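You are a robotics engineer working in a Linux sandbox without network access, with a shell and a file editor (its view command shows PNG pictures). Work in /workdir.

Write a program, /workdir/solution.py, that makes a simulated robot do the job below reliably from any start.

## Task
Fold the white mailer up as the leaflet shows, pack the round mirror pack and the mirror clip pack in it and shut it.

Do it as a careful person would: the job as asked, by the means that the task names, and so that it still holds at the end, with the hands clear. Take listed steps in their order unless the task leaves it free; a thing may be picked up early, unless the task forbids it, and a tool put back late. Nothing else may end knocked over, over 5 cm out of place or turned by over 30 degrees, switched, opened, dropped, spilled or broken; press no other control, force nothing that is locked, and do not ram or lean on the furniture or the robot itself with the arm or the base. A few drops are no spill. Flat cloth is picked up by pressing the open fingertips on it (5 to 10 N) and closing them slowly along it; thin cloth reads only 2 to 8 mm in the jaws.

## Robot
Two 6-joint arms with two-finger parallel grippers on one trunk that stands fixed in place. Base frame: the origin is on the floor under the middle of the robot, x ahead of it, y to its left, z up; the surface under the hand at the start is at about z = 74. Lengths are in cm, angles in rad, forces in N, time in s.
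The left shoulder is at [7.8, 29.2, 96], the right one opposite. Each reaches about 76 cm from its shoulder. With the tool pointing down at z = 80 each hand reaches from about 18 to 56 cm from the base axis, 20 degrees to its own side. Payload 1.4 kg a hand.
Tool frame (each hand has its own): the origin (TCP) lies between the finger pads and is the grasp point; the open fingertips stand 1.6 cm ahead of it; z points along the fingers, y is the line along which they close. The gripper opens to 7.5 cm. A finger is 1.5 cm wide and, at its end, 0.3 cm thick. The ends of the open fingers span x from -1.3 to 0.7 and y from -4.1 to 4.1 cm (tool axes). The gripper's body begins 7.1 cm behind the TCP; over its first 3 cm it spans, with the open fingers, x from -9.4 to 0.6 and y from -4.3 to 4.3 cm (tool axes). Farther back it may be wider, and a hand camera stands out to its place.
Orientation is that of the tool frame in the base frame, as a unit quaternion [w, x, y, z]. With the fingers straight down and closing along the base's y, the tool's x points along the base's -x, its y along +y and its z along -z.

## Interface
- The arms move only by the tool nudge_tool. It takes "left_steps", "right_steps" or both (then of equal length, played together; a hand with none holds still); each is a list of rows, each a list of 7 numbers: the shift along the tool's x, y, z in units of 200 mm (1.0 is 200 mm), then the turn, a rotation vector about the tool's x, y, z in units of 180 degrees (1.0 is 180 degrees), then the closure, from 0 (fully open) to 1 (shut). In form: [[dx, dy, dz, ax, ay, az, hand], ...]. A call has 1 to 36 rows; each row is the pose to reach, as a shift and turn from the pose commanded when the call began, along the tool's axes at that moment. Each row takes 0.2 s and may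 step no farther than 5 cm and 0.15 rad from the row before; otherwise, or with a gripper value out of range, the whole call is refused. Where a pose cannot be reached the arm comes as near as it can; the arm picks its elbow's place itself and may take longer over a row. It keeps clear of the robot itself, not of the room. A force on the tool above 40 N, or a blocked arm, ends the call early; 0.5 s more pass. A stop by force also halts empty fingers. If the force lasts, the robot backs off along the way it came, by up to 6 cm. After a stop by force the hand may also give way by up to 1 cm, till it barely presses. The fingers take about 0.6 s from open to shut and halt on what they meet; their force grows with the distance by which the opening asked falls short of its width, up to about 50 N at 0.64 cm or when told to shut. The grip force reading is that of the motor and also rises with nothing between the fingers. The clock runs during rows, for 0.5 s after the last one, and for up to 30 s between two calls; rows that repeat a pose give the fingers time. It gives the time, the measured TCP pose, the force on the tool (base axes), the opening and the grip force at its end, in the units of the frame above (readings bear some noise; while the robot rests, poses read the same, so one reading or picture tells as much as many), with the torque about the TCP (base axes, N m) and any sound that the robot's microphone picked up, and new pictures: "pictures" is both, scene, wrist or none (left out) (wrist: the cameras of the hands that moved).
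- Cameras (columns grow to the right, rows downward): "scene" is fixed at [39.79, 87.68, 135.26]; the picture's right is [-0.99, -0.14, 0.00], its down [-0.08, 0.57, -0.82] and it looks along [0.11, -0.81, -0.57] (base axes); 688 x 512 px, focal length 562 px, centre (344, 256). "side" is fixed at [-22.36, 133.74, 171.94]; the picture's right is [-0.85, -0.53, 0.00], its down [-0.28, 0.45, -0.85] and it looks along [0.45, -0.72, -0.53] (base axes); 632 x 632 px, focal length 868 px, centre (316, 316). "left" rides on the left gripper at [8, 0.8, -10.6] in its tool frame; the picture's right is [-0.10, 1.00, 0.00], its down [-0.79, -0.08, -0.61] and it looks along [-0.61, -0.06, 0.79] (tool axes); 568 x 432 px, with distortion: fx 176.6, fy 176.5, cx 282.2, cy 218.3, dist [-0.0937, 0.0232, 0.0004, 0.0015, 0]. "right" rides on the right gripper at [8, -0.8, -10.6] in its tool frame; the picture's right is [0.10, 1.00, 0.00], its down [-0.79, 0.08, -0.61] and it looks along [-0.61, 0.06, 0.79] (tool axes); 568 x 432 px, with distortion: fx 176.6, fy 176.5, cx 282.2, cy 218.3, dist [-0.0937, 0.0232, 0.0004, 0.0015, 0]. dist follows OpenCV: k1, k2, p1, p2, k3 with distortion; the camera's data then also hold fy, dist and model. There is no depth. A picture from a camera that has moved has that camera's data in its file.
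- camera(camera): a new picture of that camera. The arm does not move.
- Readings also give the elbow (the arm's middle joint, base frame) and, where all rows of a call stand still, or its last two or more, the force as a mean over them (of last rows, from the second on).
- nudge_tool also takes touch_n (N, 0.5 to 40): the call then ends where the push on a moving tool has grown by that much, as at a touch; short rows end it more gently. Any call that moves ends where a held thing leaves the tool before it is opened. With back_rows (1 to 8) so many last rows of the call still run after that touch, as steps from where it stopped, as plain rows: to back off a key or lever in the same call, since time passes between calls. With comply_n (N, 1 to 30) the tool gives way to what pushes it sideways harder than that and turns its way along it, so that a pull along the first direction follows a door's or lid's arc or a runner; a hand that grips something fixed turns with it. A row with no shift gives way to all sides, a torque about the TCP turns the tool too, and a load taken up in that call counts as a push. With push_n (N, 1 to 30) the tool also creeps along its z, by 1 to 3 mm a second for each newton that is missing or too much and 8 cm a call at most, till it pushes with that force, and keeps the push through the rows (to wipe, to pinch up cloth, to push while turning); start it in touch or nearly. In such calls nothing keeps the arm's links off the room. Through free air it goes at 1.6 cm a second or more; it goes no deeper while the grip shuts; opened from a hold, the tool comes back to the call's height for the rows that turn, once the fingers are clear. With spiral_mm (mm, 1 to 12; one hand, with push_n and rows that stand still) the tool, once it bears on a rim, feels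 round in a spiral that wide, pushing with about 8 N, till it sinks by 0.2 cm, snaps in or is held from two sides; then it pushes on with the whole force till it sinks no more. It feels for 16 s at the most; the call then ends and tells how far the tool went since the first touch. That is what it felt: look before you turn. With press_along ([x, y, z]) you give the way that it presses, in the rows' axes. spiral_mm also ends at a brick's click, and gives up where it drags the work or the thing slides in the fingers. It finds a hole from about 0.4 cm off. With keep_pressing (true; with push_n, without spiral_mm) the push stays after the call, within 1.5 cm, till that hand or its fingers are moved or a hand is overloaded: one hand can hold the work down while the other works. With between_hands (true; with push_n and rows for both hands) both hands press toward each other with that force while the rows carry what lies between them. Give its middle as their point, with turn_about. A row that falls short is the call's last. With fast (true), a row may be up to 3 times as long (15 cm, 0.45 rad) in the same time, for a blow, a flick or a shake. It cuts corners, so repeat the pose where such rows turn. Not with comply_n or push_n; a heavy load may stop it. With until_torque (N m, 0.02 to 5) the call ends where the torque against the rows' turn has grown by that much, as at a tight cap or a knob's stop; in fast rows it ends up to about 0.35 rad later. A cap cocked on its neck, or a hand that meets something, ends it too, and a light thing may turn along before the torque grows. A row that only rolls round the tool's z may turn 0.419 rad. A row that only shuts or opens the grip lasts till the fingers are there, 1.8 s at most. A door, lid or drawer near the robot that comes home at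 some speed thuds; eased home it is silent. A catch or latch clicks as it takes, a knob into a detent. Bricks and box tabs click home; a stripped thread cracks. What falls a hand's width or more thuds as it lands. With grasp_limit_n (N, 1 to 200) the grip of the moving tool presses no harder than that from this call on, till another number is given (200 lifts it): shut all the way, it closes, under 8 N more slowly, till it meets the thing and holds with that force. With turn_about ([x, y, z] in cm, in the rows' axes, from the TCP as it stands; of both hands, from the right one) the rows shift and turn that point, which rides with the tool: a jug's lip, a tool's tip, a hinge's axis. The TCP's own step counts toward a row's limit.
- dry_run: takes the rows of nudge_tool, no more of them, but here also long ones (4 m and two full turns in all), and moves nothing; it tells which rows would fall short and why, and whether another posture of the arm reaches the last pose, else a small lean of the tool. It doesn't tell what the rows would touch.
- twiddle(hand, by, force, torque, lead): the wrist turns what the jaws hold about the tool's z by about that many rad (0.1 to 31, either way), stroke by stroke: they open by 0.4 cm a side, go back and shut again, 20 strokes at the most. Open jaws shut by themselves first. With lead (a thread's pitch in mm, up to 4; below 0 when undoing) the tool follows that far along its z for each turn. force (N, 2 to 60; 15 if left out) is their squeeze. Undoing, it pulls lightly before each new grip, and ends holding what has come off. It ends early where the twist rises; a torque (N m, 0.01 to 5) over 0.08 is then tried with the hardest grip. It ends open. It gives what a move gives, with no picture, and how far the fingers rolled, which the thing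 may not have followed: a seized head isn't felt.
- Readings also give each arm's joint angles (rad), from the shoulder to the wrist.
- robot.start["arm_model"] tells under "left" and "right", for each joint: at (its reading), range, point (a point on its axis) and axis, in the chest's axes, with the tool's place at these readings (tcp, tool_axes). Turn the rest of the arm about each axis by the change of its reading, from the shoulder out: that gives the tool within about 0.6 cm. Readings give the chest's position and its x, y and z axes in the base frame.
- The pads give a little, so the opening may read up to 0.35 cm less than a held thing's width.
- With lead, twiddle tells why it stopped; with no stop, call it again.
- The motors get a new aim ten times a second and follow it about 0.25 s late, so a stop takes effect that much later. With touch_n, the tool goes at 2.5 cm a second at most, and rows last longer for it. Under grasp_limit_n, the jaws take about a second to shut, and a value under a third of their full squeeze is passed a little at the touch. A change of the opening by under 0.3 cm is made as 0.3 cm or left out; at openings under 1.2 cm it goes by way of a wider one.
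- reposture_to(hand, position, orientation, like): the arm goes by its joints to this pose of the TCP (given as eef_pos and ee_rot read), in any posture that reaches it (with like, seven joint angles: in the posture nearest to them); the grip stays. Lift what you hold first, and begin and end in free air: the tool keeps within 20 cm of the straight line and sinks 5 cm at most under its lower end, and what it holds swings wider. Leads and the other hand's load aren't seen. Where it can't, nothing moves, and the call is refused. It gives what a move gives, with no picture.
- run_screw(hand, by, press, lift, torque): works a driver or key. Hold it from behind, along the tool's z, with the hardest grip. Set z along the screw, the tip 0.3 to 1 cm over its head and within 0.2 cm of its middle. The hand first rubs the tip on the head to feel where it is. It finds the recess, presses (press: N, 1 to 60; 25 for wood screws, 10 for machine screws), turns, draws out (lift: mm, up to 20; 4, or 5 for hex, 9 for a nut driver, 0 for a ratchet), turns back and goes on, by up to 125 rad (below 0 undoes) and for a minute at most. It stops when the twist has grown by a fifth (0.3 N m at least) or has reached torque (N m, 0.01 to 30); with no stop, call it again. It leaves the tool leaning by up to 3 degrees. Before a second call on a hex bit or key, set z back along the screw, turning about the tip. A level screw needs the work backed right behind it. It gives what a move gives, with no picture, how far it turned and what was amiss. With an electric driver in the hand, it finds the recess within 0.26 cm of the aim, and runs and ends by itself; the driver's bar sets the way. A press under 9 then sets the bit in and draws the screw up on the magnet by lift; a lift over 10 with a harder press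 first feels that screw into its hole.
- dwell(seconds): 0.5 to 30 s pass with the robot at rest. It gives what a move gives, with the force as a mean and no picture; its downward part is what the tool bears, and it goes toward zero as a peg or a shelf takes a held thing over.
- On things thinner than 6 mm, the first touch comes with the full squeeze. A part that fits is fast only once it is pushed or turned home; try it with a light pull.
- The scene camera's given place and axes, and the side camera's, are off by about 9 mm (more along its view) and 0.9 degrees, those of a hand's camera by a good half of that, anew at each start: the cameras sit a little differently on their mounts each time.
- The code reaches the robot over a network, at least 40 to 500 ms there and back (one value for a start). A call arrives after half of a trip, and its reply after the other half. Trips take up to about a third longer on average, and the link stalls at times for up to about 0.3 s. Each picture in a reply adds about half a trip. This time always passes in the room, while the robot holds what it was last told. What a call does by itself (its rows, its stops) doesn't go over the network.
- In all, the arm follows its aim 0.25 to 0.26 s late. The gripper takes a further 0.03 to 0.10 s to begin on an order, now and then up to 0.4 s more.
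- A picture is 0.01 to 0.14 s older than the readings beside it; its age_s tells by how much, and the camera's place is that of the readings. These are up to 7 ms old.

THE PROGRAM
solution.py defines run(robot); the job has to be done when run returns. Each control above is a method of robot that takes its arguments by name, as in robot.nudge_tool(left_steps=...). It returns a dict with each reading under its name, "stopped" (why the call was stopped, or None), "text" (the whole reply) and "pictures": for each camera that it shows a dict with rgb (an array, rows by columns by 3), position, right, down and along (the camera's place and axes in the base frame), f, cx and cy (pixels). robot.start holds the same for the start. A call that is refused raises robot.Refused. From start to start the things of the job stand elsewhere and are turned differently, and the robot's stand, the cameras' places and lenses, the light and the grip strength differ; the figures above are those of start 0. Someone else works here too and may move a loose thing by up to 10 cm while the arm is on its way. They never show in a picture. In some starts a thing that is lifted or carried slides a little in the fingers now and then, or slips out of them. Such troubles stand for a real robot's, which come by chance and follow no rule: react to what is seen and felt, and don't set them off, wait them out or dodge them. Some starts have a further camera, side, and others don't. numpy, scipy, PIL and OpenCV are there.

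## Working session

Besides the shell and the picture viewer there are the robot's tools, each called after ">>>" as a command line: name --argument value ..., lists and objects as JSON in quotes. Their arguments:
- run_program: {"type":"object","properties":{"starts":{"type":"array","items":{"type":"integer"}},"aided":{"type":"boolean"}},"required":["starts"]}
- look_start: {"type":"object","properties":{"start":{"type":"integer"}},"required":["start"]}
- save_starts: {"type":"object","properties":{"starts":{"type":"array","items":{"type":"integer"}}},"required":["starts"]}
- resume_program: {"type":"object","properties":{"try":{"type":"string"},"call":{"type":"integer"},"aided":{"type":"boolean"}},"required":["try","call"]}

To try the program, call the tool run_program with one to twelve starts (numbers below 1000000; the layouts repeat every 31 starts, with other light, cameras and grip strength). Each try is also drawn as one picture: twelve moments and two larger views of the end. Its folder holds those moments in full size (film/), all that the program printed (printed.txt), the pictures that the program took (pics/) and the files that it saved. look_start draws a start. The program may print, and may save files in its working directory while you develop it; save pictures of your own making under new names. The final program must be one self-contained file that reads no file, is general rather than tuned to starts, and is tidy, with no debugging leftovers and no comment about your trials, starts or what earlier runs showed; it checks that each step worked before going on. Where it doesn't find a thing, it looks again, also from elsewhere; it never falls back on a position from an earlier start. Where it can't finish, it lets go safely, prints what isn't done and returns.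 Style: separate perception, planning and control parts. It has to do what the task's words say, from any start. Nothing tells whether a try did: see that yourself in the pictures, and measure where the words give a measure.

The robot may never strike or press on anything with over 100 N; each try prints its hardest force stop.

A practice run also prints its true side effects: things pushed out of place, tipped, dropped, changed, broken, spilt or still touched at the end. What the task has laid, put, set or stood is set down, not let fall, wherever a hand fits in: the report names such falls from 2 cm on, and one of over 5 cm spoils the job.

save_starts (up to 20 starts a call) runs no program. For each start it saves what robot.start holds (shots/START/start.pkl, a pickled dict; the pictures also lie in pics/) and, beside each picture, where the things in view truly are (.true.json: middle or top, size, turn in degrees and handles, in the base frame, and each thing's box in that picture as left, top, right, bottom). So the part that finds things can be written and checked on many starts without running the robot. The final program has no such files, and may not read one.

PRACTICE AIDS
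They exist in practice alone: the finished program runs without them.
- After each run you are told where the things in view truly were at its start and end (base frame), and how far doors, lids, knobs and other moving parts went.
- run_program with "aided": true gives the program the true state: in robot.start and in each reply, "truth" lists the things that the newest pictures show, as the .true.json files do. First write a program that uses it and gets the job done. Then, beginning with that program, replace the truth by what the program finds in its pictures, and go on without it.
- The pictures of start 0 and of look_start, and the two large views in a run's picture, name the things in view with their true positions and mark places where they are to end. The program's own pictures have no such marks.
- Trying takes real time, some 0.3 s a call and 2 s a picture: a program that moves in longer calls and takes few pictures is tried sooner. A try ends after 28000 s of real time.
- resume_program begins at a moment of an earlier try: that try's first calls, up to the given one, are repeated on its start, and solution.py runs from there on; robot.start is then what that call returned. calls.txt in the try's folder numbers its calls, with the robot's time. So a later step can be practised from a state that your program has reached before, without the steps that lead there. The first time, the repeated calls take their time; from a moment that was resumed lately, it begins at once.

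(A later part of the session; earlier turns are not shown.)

```bash
cd /workdir && ls && cat build.sh && wc -l src/*.py *.py && cat src/1_models.py
```

```text
__pycache__
build.sh
ctl.py
dev.py
feas.py
fk.py
geo.py
ident.py
lg.sh
mailer.py
mont.py
ops.py
pics
runs
shots
solution.py
src
start0
t.py
t2.py
t3.py
v
vis.py
#!/bin/bash
cd /workdir; cat src/[1-9]_*.py > mailer.py
   301 src/1_models.py
   277 src/2_perception.py
   189 ctl.py
   145 dev.py
    24 feas.py
    20 fk.py
   105 geo.py
    36 ident.py
   578 mailer.py
    15 mont.py
   425 ops.py
     7 solution.py
    27 t.py
    20 t2.py
     8 t3.py
    52 vis.py
  2229 total
"""Folds a mailer from its flat blank, packs the two mirror packs in it and shuts it.

Lengths are in cm, forces in N, torques in N m and angles in degrees (arm joints in rad).
The mailer's frame has its origin on the table under the middle of its floor, x toward the lid,
y to the left and z up. The parts of this file: geometry, models, perception, planning, control
and the job itself.
"""
from collections import namedtuple
from dataclasses import dataclass, field, replace

import cv2
import numpy as np
from scipy.ndimage import map_coordinates
from scipy.optimize import least_squares
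from scipy.spatial.transform import Rotation


class Trouble(Exception):
    """A motion was cut short or could not be made; the step may be tried again."""


class GiveUp(Exception):
    """The job cannot be finished."""


# ======================================================================================
# Geometry
# ======================================================================================

EX, EY, UP = np.eye(3)
ZERO = np.zeros(3)
HANDS = ('left', 'right')
SIGN = {'left': 1, 'right': -1}
OTHER = {'left': 'right', 'right': 'left'}


def vec(*values):
    return np.array(values, float)


def cross(a, b):
    return np.stack([a[..., 1] * b[..., 2] - a[..., 2] * b[..., 1],
                     a[..., 2] * b[..., 0] - a[..., 0] * b[..., 2],
                     a[..., 0] * b[..., 1] - a[..., 1] * b[..., 0]], -1)


def from_rotvec(v):
    return cv2.Rodrigues(np.asarray(v, float))[0]


def to_rotvec(R):
    return Rotation.from_matrix(R).as_rotvec()


def turn(axis, degrees):
    return from_rotvec(np.radians(degrees) * axis)


def pose(R=np.eye(3), p=ZERO):
    M = np.eye(4)
    M[:3, :3], M[:3, 3] = R, p
    return M


def inverse(M):
    return pose(M[:3, :3].T, -M[:3, :3].T @ M[:3, 3])


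def apply(M, points):
    return np.asarray(points, float) @ M[:3, :3].T + M[:3, 3]


def twist(x):
    """The pose given by a rotation vector and a shift."""
    return pose(from_rotvec(x[:3]), x[3:6])


def planar(x, y, heading, z=0.0):
    return pose(turn(UP, heading), (x, y, z))


def heading_of(M):
    return np.degrees(np.arctan2(M[1, 0], M[0, 0]))


def wrap(degrees, period=360):
    return (degrees + period / 2) % period - period / 2


def placing(point, p, R):
    """The pose with orientation R that brings its own `point` to p."""
    return pose(R, np.asarray(p, float) - R @ np.asarray(point, float))


def between(A, B, share, point):
    """The pose part way from A to B; `point` moves on a straight line."""
    R = A[:3, :3] @ from_rotvec(share * to_rotvec(A[:3, :3].T @ B[:3, :3]))
    return placing(point, (1 - share) * apply(A, point) + share * apply(B, point), R)


def gap(A, B):
    """Distance (cm) and angle (rad) between two poses."""
    return np.linalg.norm(A[:3, 3] - B[:3, 3]), np.linalg.norm(to_rotvec(A[:3, :3].T @ B[:3, :3]))


# ======================================================================================
# Models: the mailer, the packs, the gripper and the arm
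# ======================================================================================

CARD = 0.3                      # thickness of the board
HALF_DEPTH = 6.65               # floor: middle to the front and back creases
HALF_WIDTH = 10.83              # floor: middle to the side creases
WALL = 6.65                     # height of a wall's panel
LID_CREASE, TUCK_CREASE, TUCK_END = 13.37, 26.32, 32.5
WING_CREASE, WING_END = 9.72, 15.35
EAR_CREASE = 10.5
TOP_CREASE, INNER_CREASE, INNER_END = 17.53, 18.21, 24.65

Panel = namedtuple('Panel', 'parent hinge axis outline')


def lay_out_blank():
    """The panels as they lie in the flat blank. Every crease stands at 90 in the shut box."""
    def both_sides(half):
        return half + [(x, -y) for x, y in reversed(half)]

    panels = {
        'floor': (None, (0, 0), EY, both_sides([(HALF_DEPTH, HALF_WIDTH), (-HALF_DEPTH, HALF_WIDTH)])),
        'front': ('floor', (-HALF_DEPTH, 0), EY,
                  both_sides([(-HALF_DEPTH, EAR_CREASE), (-HALF_DEPTH - WALL, EAR_CREASE)])),
        'back': ('floor', (HALF_DEPTH, 0), -EY, both_sides([(LID_CREASE, EAR_CREASE), (HALF_DEPTH, EAR_CREASE)])),
        'lid': ('back', (LID_CREASE, 0), -EY, both_sides([(TUCK_CREASE, WING_CREASE), (LID_CREASE, WING_CREASE)])),
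        'tuck': ('lid', (TUCK_CREASE, 0), -EY,
                 both_sides([(TUCK_END, 7), (31.8, 8.4), (30.4, 9.1), (TUCK_CREASE, 9.1)]))}
    ear = [(6.95, EAR_CREASE), (13.05, EAR_CREASE), (12.85, 14.2), (11.5, 16.65), (7.4, 16.65), (6.95, 16.3)]
    wing = [(13.75, WING_CREASE), (25.75, WING_CREASE), (23.7, WING_END), (19, WING_END), (17, 14.1),
            (15.2, 12.6), (14.2, 11.3)]
    outer = [(-6.75, HALF_WIDTH), (6.75, HALF_WIDTH), (6.75, TOP_CREASE), (-6.75, TOP_CREASE)]
    top = [(-6.35, TOP_CREASE), (6.35, TOP_CREASE), (6.35, INNER_CREASE), (-6.35, INNER_CREASE)]
    inner = [(-6.35, INNER_CREASE), (6.35, INNER_CREASE), (6.1, INNER_END), (-6.1, INNER_END)]
    for side, s in SIGN.items():
        for name, parent, crease, outline in (
                ('front ear', 'front', EAR_CREASE, [(-x, y) for x, y in reversed(ear)]),
                ('back ear', 'back', EAR_CREASE, ear), ('wing', 'lid', WING_CREASE, wing),
                ('outer', 'floor', HALF_WIDTH, outer), ('top', f'{side} outer', TOP_CREASE, top),
                ('inner', f'{side} top', INNER_CREASE, inner)):
            panels[f'{side} {name}'] = (parent, (0, s * crease), s * EX, [(x, s * y) for x, y in outline][::s])
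    return {name: Panel(parent, vec(*hinge, CARD / 2), axis, np.array(outline, float))
            for name, (parent, hinge, axis, outline) in panels.items()}


PANELS = lay_out_blank()
CREASES = [name for name in PANELS if name != 'floor']


def panel_frames(angles):
    """For each panel, the map from its place in the flat blank to its place when folded."""
    frames = {'floor': np.eye(4)}
    for name in CREASES:
        panel = PANELS[name]
        R = turn(panel.axis, angles.get(name, 0))
        frames[name] = frames[panel.parent] @ pose(R, panel.hinge - R @ panel.hinge)
    return frames


def carried_by(name):
    """A panel and all that hang on it."""
    return [name] + [n for child in CREASES if PANELS[child].parent == name for n in carried_by(child)]


def within(name, points, margin=0.0):
    """Which points of the blank's plane lie in a panel's (convex) outline."""
    corners = PANELS[name].outline
    along = np.roll(corners, -1, 0) - corners
    outward = np.c_[along[:, 1], -along[:, 0]] / np.linalg.norm(along, axis=1)[:, None]
    return (points[..., :2] @ outward.T < (corners * outward).sum(1) + margin).all(-1)


@dataclass
class Mailer:
    frame: np.ndarray
    angles: dict = field(default_factory=lambda: dict.fromkeys(CREASES, 0.0))

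    def __getitem__(self, crease):
        return self.angles[crease]

    def folded(self, changes):
        return Mailer(self.frame, {**self.angles, **changes})

    def shifted(self, x, y, heading):
        return Mailer(self.frame @ planar(x, y, heading), self.angles)


Pack = namedtuple('Pack', 'name size colour hand')
PACKS = (Pack('round mirror pack', (5.8, 5.8, 2.1), 'teal', 'left'),
         Pack('mirror clip pack', (8.4, 4.4, 2.0), 'orange', 'right'))

SPAN = 7.5                       # widest opening of the jaws
TIP = vec(-0.3, 0, 1.6)          # middle of the fingertips in the tool frame
DOWN = np.diag([-1.0, 1.0, -1.0])


def block(near, far, counts):
    """Points that fill the solid between two rectangles, each given as (x0, x1, y0, y1, z)."""
    return np.array([(x, y, c[4]) for c in np.linspace(near, far, counts[2])
                     for x in np.linspace(c[0], c[1], counts[0]) for y in np.linspace(c[2], c[3], counts[1])])


FINGER = block((-1.05, 0.45, 0, 0.3, 1.6), (-7, 0.7, 0, 2.6, -7.1), (7, 3, 18))
HOUSING = (block((-9.4, 0.8, -5.5, 5.5, -7.1), (-9.4, 0.8, -5.5, 5.5, -10.1), (4, 5, 2)),
           block((-7.8, -1, -3.4, 3.4, -10), (-7.8, -1, -3.4, 3.4, -24), (3, 3, 6)))
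CAMERA_ARM = block((-2, 10.5, -2.2, 2.2, -10), (-2, 10.5, -2.2, 2.2, -13.5), (5, 2, 2))


def fingers(opening):
    """The finger on the tool's +y side and the one on its -y side."""
    finger = FINGER + opening / 2 * EY
    return finger, finger * (1, -1, 1)


class Arm:
    """Kinematics of one arm, with its calibration and the softness of its joints."""

    JOINTS = [0, 1, 3, 4, 5, 6]
    STIFFNESS = vec(80, 80, 80, 10, 10, 10)             # N m / rad
    DRIFT = vec(-0.0008, 0.0025, 0.003, 0, 0.001, 0)    # rad, where a joint rests off its aim
    LINK_WEIGHTS = vec(1.2, 1.2, 0.8, 1.0) * 0.0981     # N m per cm of lever
    # Expected size of the errors: joint zeros, camera mount, arm base and sag under gravity.
    SPREAD = np.r_[[0.03] * 6, [0.008] * 3, [0.4] * 3, 0.002, 0.004, 0.004, [0.15] * 3, 0.002, 0.002, 0.008, 0.003]

    def __init__(self, model, chest, mount):
        self.home = np.array(model['at'])[self.JOINTS]
        self.low, self.high = np.array(model['range'])[self.JOINTS].T
        self.points = np.array(model['point'])[self.JOINTS] + chest
        axes = np.array(model['axis'])[self.JOINTS]
        self.axes = axes / np.linalg.norm(axes, axis=1)[:, None]
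        self.tool = pose(Rotation.from_matrix(np.array(model['tool_axes']).T).as_matrix(), model['tcp'] + chest)
        self.mount = mount
        self.errors = np.zeros(len(self.SPREAD))

    def chain(self, q):
        """The tool's pose as the robot reads it, and a point and the axis of each joint."""
        R, p = np.eye(3), ZERO
        points, axes = np.empty((6, 3)), np.empty((6, 3))
        for i in range(6):
            points[i], axes[i] = R @ self.points[i] + p, R @ self.axes[i]
            R = R @ from_rotvec(self.axes[i] * (q[i] - self.home[i]))
            p = points[i] - R @ self.points[i]
        return pose(R, p) @ self.tool, points, axes

    def gravity(self, q):
        M, P, A = self.chain(q)
        centres = np.array([(P[1] + P[2]) / 2, (P[2] + P[3]) / 2, P[4], apply(M, (-4.4, 0, -11))])
        return np.array([self.LINK_WEIGHTS[j - 1:] @ (cross(centres[j - 1:] - P[j], -UP) @ A[j])
                         for j in range(1, 5)])

    def true_chain(self, q, errors=None):
        """As chain, but where the tool really is."""
        errors = self.errors if errors is None else errors
        M, points, axes = self.chain(q + errors[:6] + np.r_[0, errors[18:] * self.gravity(q), 0])
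        return twist(errors[12:18]) @ M, points, axes

    def camera(self, q, errors=None):
        errors = self.errors if errors is None else errors
        return self.true_chain(q, errors)[0] @ self.mount @ twist(errors[6:12])

    def solve(self, goal, q, true=True):
        """Joint angles near q that bring the tool to a pose, and the remaining error (about cm)."""
        weights, margin = vec(1, 1, 1, 20, 20, 20), 0.04 if true else 0.0
        for _ in range(30):
            M, points, axes = self.true_chain(q) if true else self.chain(q)
            error = np.r_[goal[:3, 3] - M[:3, 3], to_rotvec(goal[:3, :3] @ M[:3, :3].T)] * weights
            if np.abs(error).max() < 0.004:
                break
            J = np.vstack([cross(axes, M[:3, 3] - points).T, axes.T]) * weights[:, None]
            step = np.linalg.solve(J.T @ J + 0.5 * np.eye(6), J.T @ error)
            blocked = ((q <= self.low + margin) & (step < 0)) | ((q >= self.high - margin) & (step > 0))
            if blocked.any():
                J[:, blocked] = 0
                step = np.linalg.solve(J.T @ J + 0.5 * np.eye(6), J.T @ error)
            step *= 0.4 / max(0.4, np.abs(step).max())
            q = np.clip(q + step, self.low + margin, self.high - margin)
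        return q, np.linalg.norm(error)

    def friction_lag(self, q):
        """How far each joint trails its aim while it moves."""
        P = self.chain(q)[1]
        reach, forearm = np.linalg.norm((P[3] - P[1])[:2]), np.linalg.norm((P[3] - P[2])[:2])
        return vec(0.0068, 0.0075 + 0.0004 * reach, 0.002 + 0.0006 * forearm, 0.0145, 0.015, 0.013)

    def deflection(self, q, wrench):
        """How far the joints' aims must lead for the fingertips to exert a force and a torque."""
        M, points, axes = self.chain(q)
        return (cross(axes, apply(M, TIP) - points) @ wrench[:3] / 100 + axes @ wrench[3:]) / self.STIFFNESS

    def solids(self, q, opening):
        """The arm as a list of convex clouds of points; the last one is the camera's arm."""
        M, joints, _ = self.true_chain(q)
        cube = block((-4, 4, -4, 4, -4), (-4, 4, -4, 4, 4), (2, 2, 2))
        links = [np.vstack([cube + p for p in np.linspace(joints[i], joints[i + 1], 4)]) for i in (1, 2, 3)]
        return links + [apply(M, part) for part in (*fingers(opening), *HOUSING, CAMERA_ARM)]
```

```bash
cd /workdir && cat src/2_perception.py && cat t.py
```

```text
# ======================================================================================
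# Perception
# ======================================================================================

def camera_pose(picture):
    axes = np.array([picture['right'], picture['down'], picture['along']]).T
    return pose(Rotation.from_matrix(axes).as_matrix(), picture['position'])


class View:
    """A hand camera's picture, where it was taken from, and which pixels the robot hides."""

    def __init__(self, picture, camera, solids):
        self.camera = camera
        self.focal, self.centre = vec(picture['f'], picture['fy']), vec(picture['cx'], picture['cy'])
        self.distortion = picture['dist']
        red, green, blue = np.log(cv2.GaussianBlur(picture['rgb'].astype(np.float32), (0, 0), 0.7) + 3).transpose(2, 0, 1)
        self.warmth, self.redness, self.shade = red - blue, red - green, (red + green + blue) / 3
        self.shape = self.shade.shape
        hidden = np.zeros(self.shape, np.uint8)
        for solid in solids:
            uv, ahead = self.project(solid)
            if ahead.sum() > 2:
                cv2.fillConvexPoly(hidden, cv2.convexHull(uv[ahead].astype(np.int32)), 1)
        self.clear = cv2.dilate(hidden, np.ones((9, 9), np.uint8)) == 0
        # Wood is much warmer in colour than white card, in light and in shadow alike.
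        lit = self.clear & (self.shade > np.percentile(self.shade[self.clear], 60) - 0.4)
        self.wood_warmth = np.median(self.warmth[lit & (self.warmth > np.percentile(self.warmth[lit], 92) - 0.22)])
        wood = lit & (np.abs(self.warmth - self.wood_warmth) < 0.08)
        self.wood_redness, self.wood_shade = np.median(self.redness[wood]), np.median(self.shade[wood])
        self.whiteness = np.clip((self.wood_warmth - 0.25 - self.warmth) / 0.12, -1, 1) * self.clear

    def project(self, points):
        """Pixels of base-frame points, and which of them lie well in front of the camera."""
        local = (points - self.camera[:3, 3]) @ self.camera[:3, :3]
        depth = np.maximum(local[..., 2], 0.25 * np.linalg.norm(local[..., :2], axis=-1) + 1e-6)
        x, y = local[..., 0] / depth, local[..., 1] / depth
        k1, k2, p1, p2, k3 = self.distortion
        r = x * x + y * y
        radial = 1 + k1 * r + k2 * r * r + k3 * r ** 3
        bent = np.stack([x * radial + 2 * p1 * x * y + p2 * (r + 2 * x * x),
                         y * radial + p1 * (r + 2 * y * y) + 2 * p2 * x * y], -1)
        return bent * self.focal + self.centre, local[..., 2] >= depth

    def onto_plane(self, uv, z):
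        """The point at height z that a pixel shows."""
        matrix = np.array([[self.focal[0], 0, self.centre[0]], [0, self.focal[1], self.centre[1]], [0, 0, 1]])
        x, y = cv2.undistortPoints(np.array([[uv]], float), matrix, np.array(self.distortion))[0, 0]
        ray = self.camera[:3, :3] @ vec(x, y, 1)
        return self.camera[:3, 3] + ray * (z - self.camera[2, 3]) / min(ray[2], -1e-3)

    @staticmethod
    def sample(image, uv):
        return map_coordinates(image, [uv[..., 1], uv[..., 0]], order=1, mode='nearest')

    def shows(self, uv):
        column, row = np.round(np.moveaxis(uv, -1, 0)).astype(int)
        inside = (row > 1) & (row < self.shape[0] - 2) & (column > 1) & (column < self.shape[1] - 2)
        return inside & self.clear[row * inside, column * inside]


# ---- The table seen from above -------------------------------------------------------

CELL = 0.5
GRID_X, GRID_Y = np.meshgrid(np.arange(0, 100, CELL), np.arange(-75, 75, CELL), indexing='ij')
GRID = np.stack([GRID_X, GRID_Y], -1)


def from_above(view, table):
    """Maps over GRID: seen at all, whiteness, and bare wood."""
    uv, ahead = view.project(np.dstack([GRID, np.full(GRID_X.shape, table)]))
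    seen = ahead & view.shows(uv) & (np.linalg.norm(GRID - view.camera[:2, 3], axis=-1) < 65)
    wood = ((np.abs(view.sample(view.warmth, uv) - view.wood_warmth) < 0.22)
            & (np.abs(view.sample(view.redness, uv) - view.wood_redness) < 0.1)
            & (view.sample(view.shade, uv) > view.wood_shade - 0.75))
    return seen, view.sample(view.whiteness, uv) * seen, wood & seen


def footprint(frame, points, margin=0.0):
    """Which table points (x, y) the flat blank covers."""
    local = (points - frame[:2, 3]) @ frame[:2, :2]
    return np.any([within(name, local, margin) for name in PANELS], axis=0)


def find_blank(view, table):
    """The flat blank's frame, by matching its shape to the white parts of the table."""
    whiteness = from_above(view, table)[1][::2, ::2].astype(np.float32)
    reach = 38
    whiteness = cv2.copyMakeBorder(whiteness, *[reach] * 4, cv2.BORDER_CONSTANT, value=0)
    points = np.stack(np.meshgrid(*[np.arange(-reach, reach + 1.0)] * 2, indexing='ij'), -1)
    best = (-np.inf, None)
    for heading in range(-180, 180, 4):
        inside = footprint(planar(0, 0, heading), points, 0.2).astype(np.uint8)
        template = 2.0 * inside - cv2.dilate(inside, np.ones((9, 9), np.uint8))
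        scores = cv2.matchTemplate(whiteness, template.astype(np.float32), cv2.TM_CCORR)
        i, j = np.unravel_index(scores.argmax(), scores.shape)
        if scores[i, j] > best[0]:
            best = (scores[i, j], planar(*GRID[2 * i, 2 * j], heading, table))
    return Mailer(best[1])


# ---- The mailer's edges in a picture ---------------------------------------------------

def sample_outlines():
    """Points along all outlines: panel index, place, outward normal, and whether it is a cut."""
    rows = []
    for index, (name, panel) in enumerate(PANELS.items()):
        neighbours = [n for n in PANELS if n == panel.parent or PANELS[n].parent == name]
        for a, b in zip(panel.outline, np.roll(panel.outline, -1, 0)):
            length = np.linalg.norm(b - a)
            along = (b - a) / length
            outward = vec(along[1], -along[0])
            for step in np.arange(0.45, length - 0.4, 0.6):
                p = a + step * along
                in_thumb_notch = name == 'front' and p[0] < -13 and abs(p[1]) < 1.4
                on_tab = name.endswith('inner') and abs(p[1]) > 24.5 and 2 < abs(p[0]) < 5
                if not in_thumb_notch and not on_tab:
                    rows.append((index, *p, *outward, not any(within(n, p + 0.1 * outward) for n in neighbours)))
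    rows = np.array(rows)
    flat = np.zeros(len(rows))
    return rows[:, 0].astype(int), np.c_[rows[:, 1:3], flat], np.c_[rows[:, 3:5], flat], rows[:, 5] > 0


RIM_PANEL, RIM_POINT, RIM_NORMAL, RIM_CUT = sample_outlines()
CARRIES = np.array([[name in carried_by(crease) for crease in CREASES] for name in PANELS])
SKYLINE, BROWN_CUT, STEP = range(3)     # card before the table, a cut that faces us, card before card
Edges = namedtuple('Edges', 'panel point uv normal kind')


def world_frames(mailer):
    return mailer.frame @ np.array(list(panel_frames(mailer.angles).values()))


def first_hit(frames, eye, points, skip):
    """Where the rays from the eye to the points first meet a panel, as a share of their length."""
    nearest = np.full(len(points), np.inf)
    for index, name in enumerate(PANELS):
        to_panel = inverse(frames[index])
        origin, rays = apply(to_panel, eye), (points - eye) @ frames[index][:3, :3]
        share = (CARD / 2 - origin[2]) / np.where(np.abs(rays[:, 2]) < 1e-9, 1e-9, rays[:, 2])
        hit = (share > 0) & (skip != index) & within(name, origin + share[:, None] * rays, 0.1)
        nearest = np.where(hit, np.minimum(nearest, share), nearest)
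    return nearest


def expected_edges(view, mailer, panels=None):
    """The edges that a view should show of the mailer."""
    chosen = np.ones(len(RIM_PANEL), bool) if panels is None else np.isin(
        RIM_PANEL, [list(PANELS).index(name) for name in panels])
    panel, cut = RIM_PANEL[chosen], RIM_CUT[chosen]
    frames, eye = world_frames(mailer), view.camera[:3, 3]
    R = frames[panel, :3, :3]
    middle = np.einsum('nij,nj->ni', R, RIM_POINT[chosen] + CARD / 2 * UP) + frames[panel, :3, 3]
    outward, sight = np.einsum('nij,nj->ni', R, RIM_NORMAL[chosen]), eye - middle
    distance = np.linalg.norm(sight, axis=1)
    sight /= distance[:, None]
    squareness = (sight * R[:, :, 2]).sum(1)
    face = R[:, :, 2] * np.sign(squareness)[:, None]
    point = middle + CARD / 2 * face
    along = cross(face, outward)
    across = cross(along, sight) * np.sign((cross(along, sight) * outward).sum(1))[:, None]
    across /= np.linalg.norm(across, axis=1)[:, None] + 1e-9
    band = np.maximum((sight * outward).sum(1), 0) * CARD
    visible = first_hit(frames, eye, point - 0.15 * outward, panel) > 1 - 0.25 / distance
    beyond = first_hit(frames, eye, point + (band + 0.35)[:, None] * across, panel)
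    kind = np.where(np.isinf(beyond), SKYLINE, np.where(cut & (band > 0.12), BROWN_CUT, STEP))
    point = np.where(((kind == SKYLINE) & (band > 0))[:, None], middle, point)
    uv, ahead = view.project(point)
    tangent = view.project(point + 0.05 * along)[0] - uv
    normal = np.c_[-tangent[:, 1], tangent[:, 0]] / (np.linalg.norm(tangent, axis=1)[:, None] + 1e-9)
    normal *= np.sign(((view.project(point + 0.05 * across)[0] - uv) * normal).sum(1))[:, None]
    distinct = (kind == SKYLINE) | (cut & ((kind == BROWN_CUT) | (beyond > 1 + 1.0 / distance)))
    keep = (visible & ahead & distinct & (beyond > 1 - 0.6 / distance) & view.shows(uv)
            & (np.abs((along * sight).sum(1)) < 0.97) & ((np.abs(squareness) > 0.08) | (kind == SKYLINE)))
    return Edges(panel[keep], point[keep], uv[keep], normal[keep], kind[keep])


def edge_strength(view, edges, offsets):
    """How much like the expected edge the picture looks at offsets along each normal (1: quite)."""
    line = edges.uv[:, None] + offsets[None, :, None] * edges.normal[:, None]
    outside, inside = line + 1.5 * edges.normal[:, None], line - 1.5 * edges.normal[:, None]
    warmer = view.sample(view.warmth, outside) - view.sample(view.warmth, inside)
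    lighter = view.sample(view.shade, outside) - view.sample(view.shade, inside)
    kind = edges.kind[:, None]
    strength = np.where(kind == SKYLINE, warmer / 0.25,
                        np.where(kind == BROWN_CUT, (warmer - 0.5 * lighter) / 0.3, np.abs(lighter) / 0.25))
    return strength * view.shows(line)


def match_edges(view, edges, reach):
    """The offset of the best edge within `reach` pixels of each expected one, and its strength."""
    offsets = np.arange(-reach - 0.5, reach + 0.6, 0.5)
    strength = edge_strength(view, edges, offsets)
    peak = (strength[:, 1:-1] >= strength[:, :-2]) & (strength[:, 1:-1] >= strength[:, 2:])
    merit = np.minimum(strength[:, 1:-1], 1.2) * peak * (1 - 0.4 * (offsets[1:-1] / reach) ** 2)
    rows, best = np.arange(len(merit)), merit.argmax(1) + 1
    before, at, after = (strength[rows, best + k] for k in (-1, 0, 1))
    shift = np.clip(0.5 * (before - after) / np.minimum(before - 2 * at + after, -1e-6), -0.5, 0.5)
    return offsets[best] + 0.5 * shift, at * peak[rows, best - 1]


def refine(views, mailer, slack, reaches, camera_slack=(0.004, 0.12), place_slack=(3.0, 10.0)):
    """Fits the mailer's place, the creases in `slack` and the cameras' poses to the edges seen.

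    The slacks are the expected errors. The views' cameras are corrected in place."""
    spread = np.r_[place_slack[0], place_slack[0], place_slack[1], [slack.get(c, 1e-3) for c in CREASES],
                   np.tile(np.repeat(camera_slack, 3), len(views))]
    first_camera, moved = 3 + len(CREASES), np.zeros(len(spread))
    for reach in reaches:
        frames = world_frames(mailer)[1:]
        hinges = np.array([apply(F, PANELS[c].hinge) for F, c in zip(frames, CREASES)])
        axes = np.array([F[:3, :3] @ PANELS[c].axis for F, c in zip(frames, CREASES)])
        rows, misses = [], []
        for k, view in enumerate(views):
            edges = expected_edges(view, mailer)
            offset, strength = match_edges(view, edges, reach)
            slope = np.stack([((view.project(edges.point + 0.01 * e)[0] - edges.uv) * edges.normal).sum(1) / 0.01
                              for e in np.eye(3)], 1)
            J = np.zeros((len(slope), len(spread)))
            J[:, :2] = slope @ mailer.frame[:3, :2]
            J[:, 2] = np.radians(cross(edges.point - mailer.frame[:3, 3], slope)[:, 2])
            J[:, 3:first_camera] = np.radians(
                (cross(edges.point[:, None] - hinges, slope[:, None]) * axes).sum(2)) * CARRIES[edges.panel]
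            J[:, first_camera + 6 * k:first_camera + 6 * k + 6] = -np.c_[
                cross(edges.point - view.camera[:3, 3], slope) @ view.camera[:3, :3], slope @ view.camera[:3, :3]]
            rows.append(J[strength > 0.45])
            misses.append(offset[strength > 0.45])
        J, miss, step = np.vstack(rows), np.concatenate(misses), np.zeros(len(spread))
        for scale in np.geomspace(reach, max(0.6, reach / 6), 6):
            weight = 1 / (1 + ((miss - J @ step) / scale) ** 2) ** 2 / 1.5 ** 2
            step = np.linalg.solve(J.T @ (J * weight[:, None]) + np.diag(spread ** -2.0),
                                   J.T @ (weight * miss) - moved / spread ** 2)
        moved += step
        mailer = mailer.shifted(*step[:3]).folded({c: mailer[c] + d for c, d in zip(CREASES, step[3:])})
        for k, view in enumerate(views):
            view.camera = view.camera @ twist(step[first_camera + 6 * k:])
    return mailer


def support(views, mailer, panels=None):
    """How many of the expected edge points are found, and how many were expected."""
    found = expected = 0
    for view in views:
        edges = expected_edges(view, mailer, panels)
        offset, strength = match_edges(view, edges, 3)
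        found += int(((strength > 0.45) & (np.abs(offset) < 1.5)).sum())
        expected += len(offset)
    return found, expected


def locate_camera(view, blank, reaches=(24, 16, 10, 6, 3, 3)):
    """Corrects a view's camera against the flat blank; tells whether that worked."""
    refine([view], blank, {}, reaches, camera_slack=(0.2, 6.0), place_slack=(1e-4, 1e-4))
    found, expected = support([view], blank)
    return found > 70 and found > 0.6 * expected


def calibrate(arms, sightings, blank):
    """Fits the arms' errors and the blank's place to sightings (hand, joints, camera in the blank's frame)."""
    size = len(Arm.SPREAD)
    spread = np.r_[Arm.SPREAD, Arm.SPREAD, 5, 5, 15, 1]

    def split(x):
        return {'left': x[:size], 'right': x[size:2 * size]}, blank.frame @ planar(*x[2 * size:])

    def misfit(x):
        errors, frame = split(x * spread)
        off = [inverse(arms[hand].camera(q, errors[hand])) @ frame @ camera for hand, q, camera in sightings]
        return np.r_[np.ravel([np.r_[E[:3, 3] / 0.08, cv2.Rodrigues(E[:3, :3])[0][:, 0] / 0.005] for E in off]), x]

    fit = least_squares(misfit, np.zeros(len(spread)), loss='soft_l1', diff_step=None, max_nfev=40)
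    errors, frame = split(fit.x * spread)
    for hand in HANDS:
        arms[hand].errors = errors[hand]
    return Mailer(frame), np.median(np.abs(fit.fun[:6 * len(sightings)]))
from mailer import *
import pickle,json,glob,time
def start(s):
    st=pickle.load(open(f'shots/{s}/start.pkl','rb')); t={}
    for f in glob.glob(f'shots/{s}/pics/*.true.json'):
        d=json.load(open(f)); d=d if isinstance(d,list) else d.get('things',d)
        for x in d: t[x['name']]=x
    def meas(h):
        w,x,y,z=st[h+'_ee_rot']; return pose(Rotation.from_quat([x,y,z,w]).as_matrix(),st[h+'_eef_pos'])
    arms={h:Arm(st['arm_model'][h],np.array(st['chest position']),inverse(meas(h))@camera_pose(st['pictures'][h])) for h in HANDS}
    q={h:np.array(st[h+'_joint angles'])[Arm.JOINTS] for h in HANDS}; so={h:arms[h].solids(q[h],7.5) for h in HANDS}
    return st,t,{h:View(st['pictures'][h],arms[h].camera(q[h]),so[h][:-1]+so[OTHER[h]]) for h in HANDS}
if __name__=='__main__':
  tops=[]
  for s in range(31):
    st,t,V=start(s); m=t['white mailer']; Tm=Mailer(planar(*m['centre'][:2],m['yaw']+90,74)); o=[]; acc=[]
    for h,v in V.items():
        t0=time.time(); b=find_blank(v,74); d=inverse(Tm.frame)@b.frame; ok=locate_camera(v,b); o.append('%5.1f %5.1f %4.0f %s %s w%.2f'%(*d[:2,3],heading_of(d),'ok' if ok else 'NO',support([v],b),v.wood_warmth))
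        v.camera=Tm.frame@inverse(b.frame)@v.camera
        if ok: acc.append(from_above(v,74))
    print(s,' | '.join(o),round(time.time()-t0,1))
    seen=np.any([a[0] for a in acc],0); wood=np.any([a[2] for a in acc],0); im=np.dstack([seen*120+wood*100,seen*120+wood*60,seen*120-wood*60]).astype(np.uint8)[::-1,::-1].copy()
    cv2.putText(im,str(s),(2,12),0,.5,(255,255,0)); 
    for x in (20,40,60): im[199-2*x,::4]=255
    for y in (-40,0,40): im[::4,299-2*(y+75)]=255
    tops.append(im[30:])
  tops+=[tops[0]*0]*4; cv2.imwrite('v/m.png',np.vstack([np.hstack(tops[i:i+5]) for i in range(0,35,5)])[...,::-1])
```

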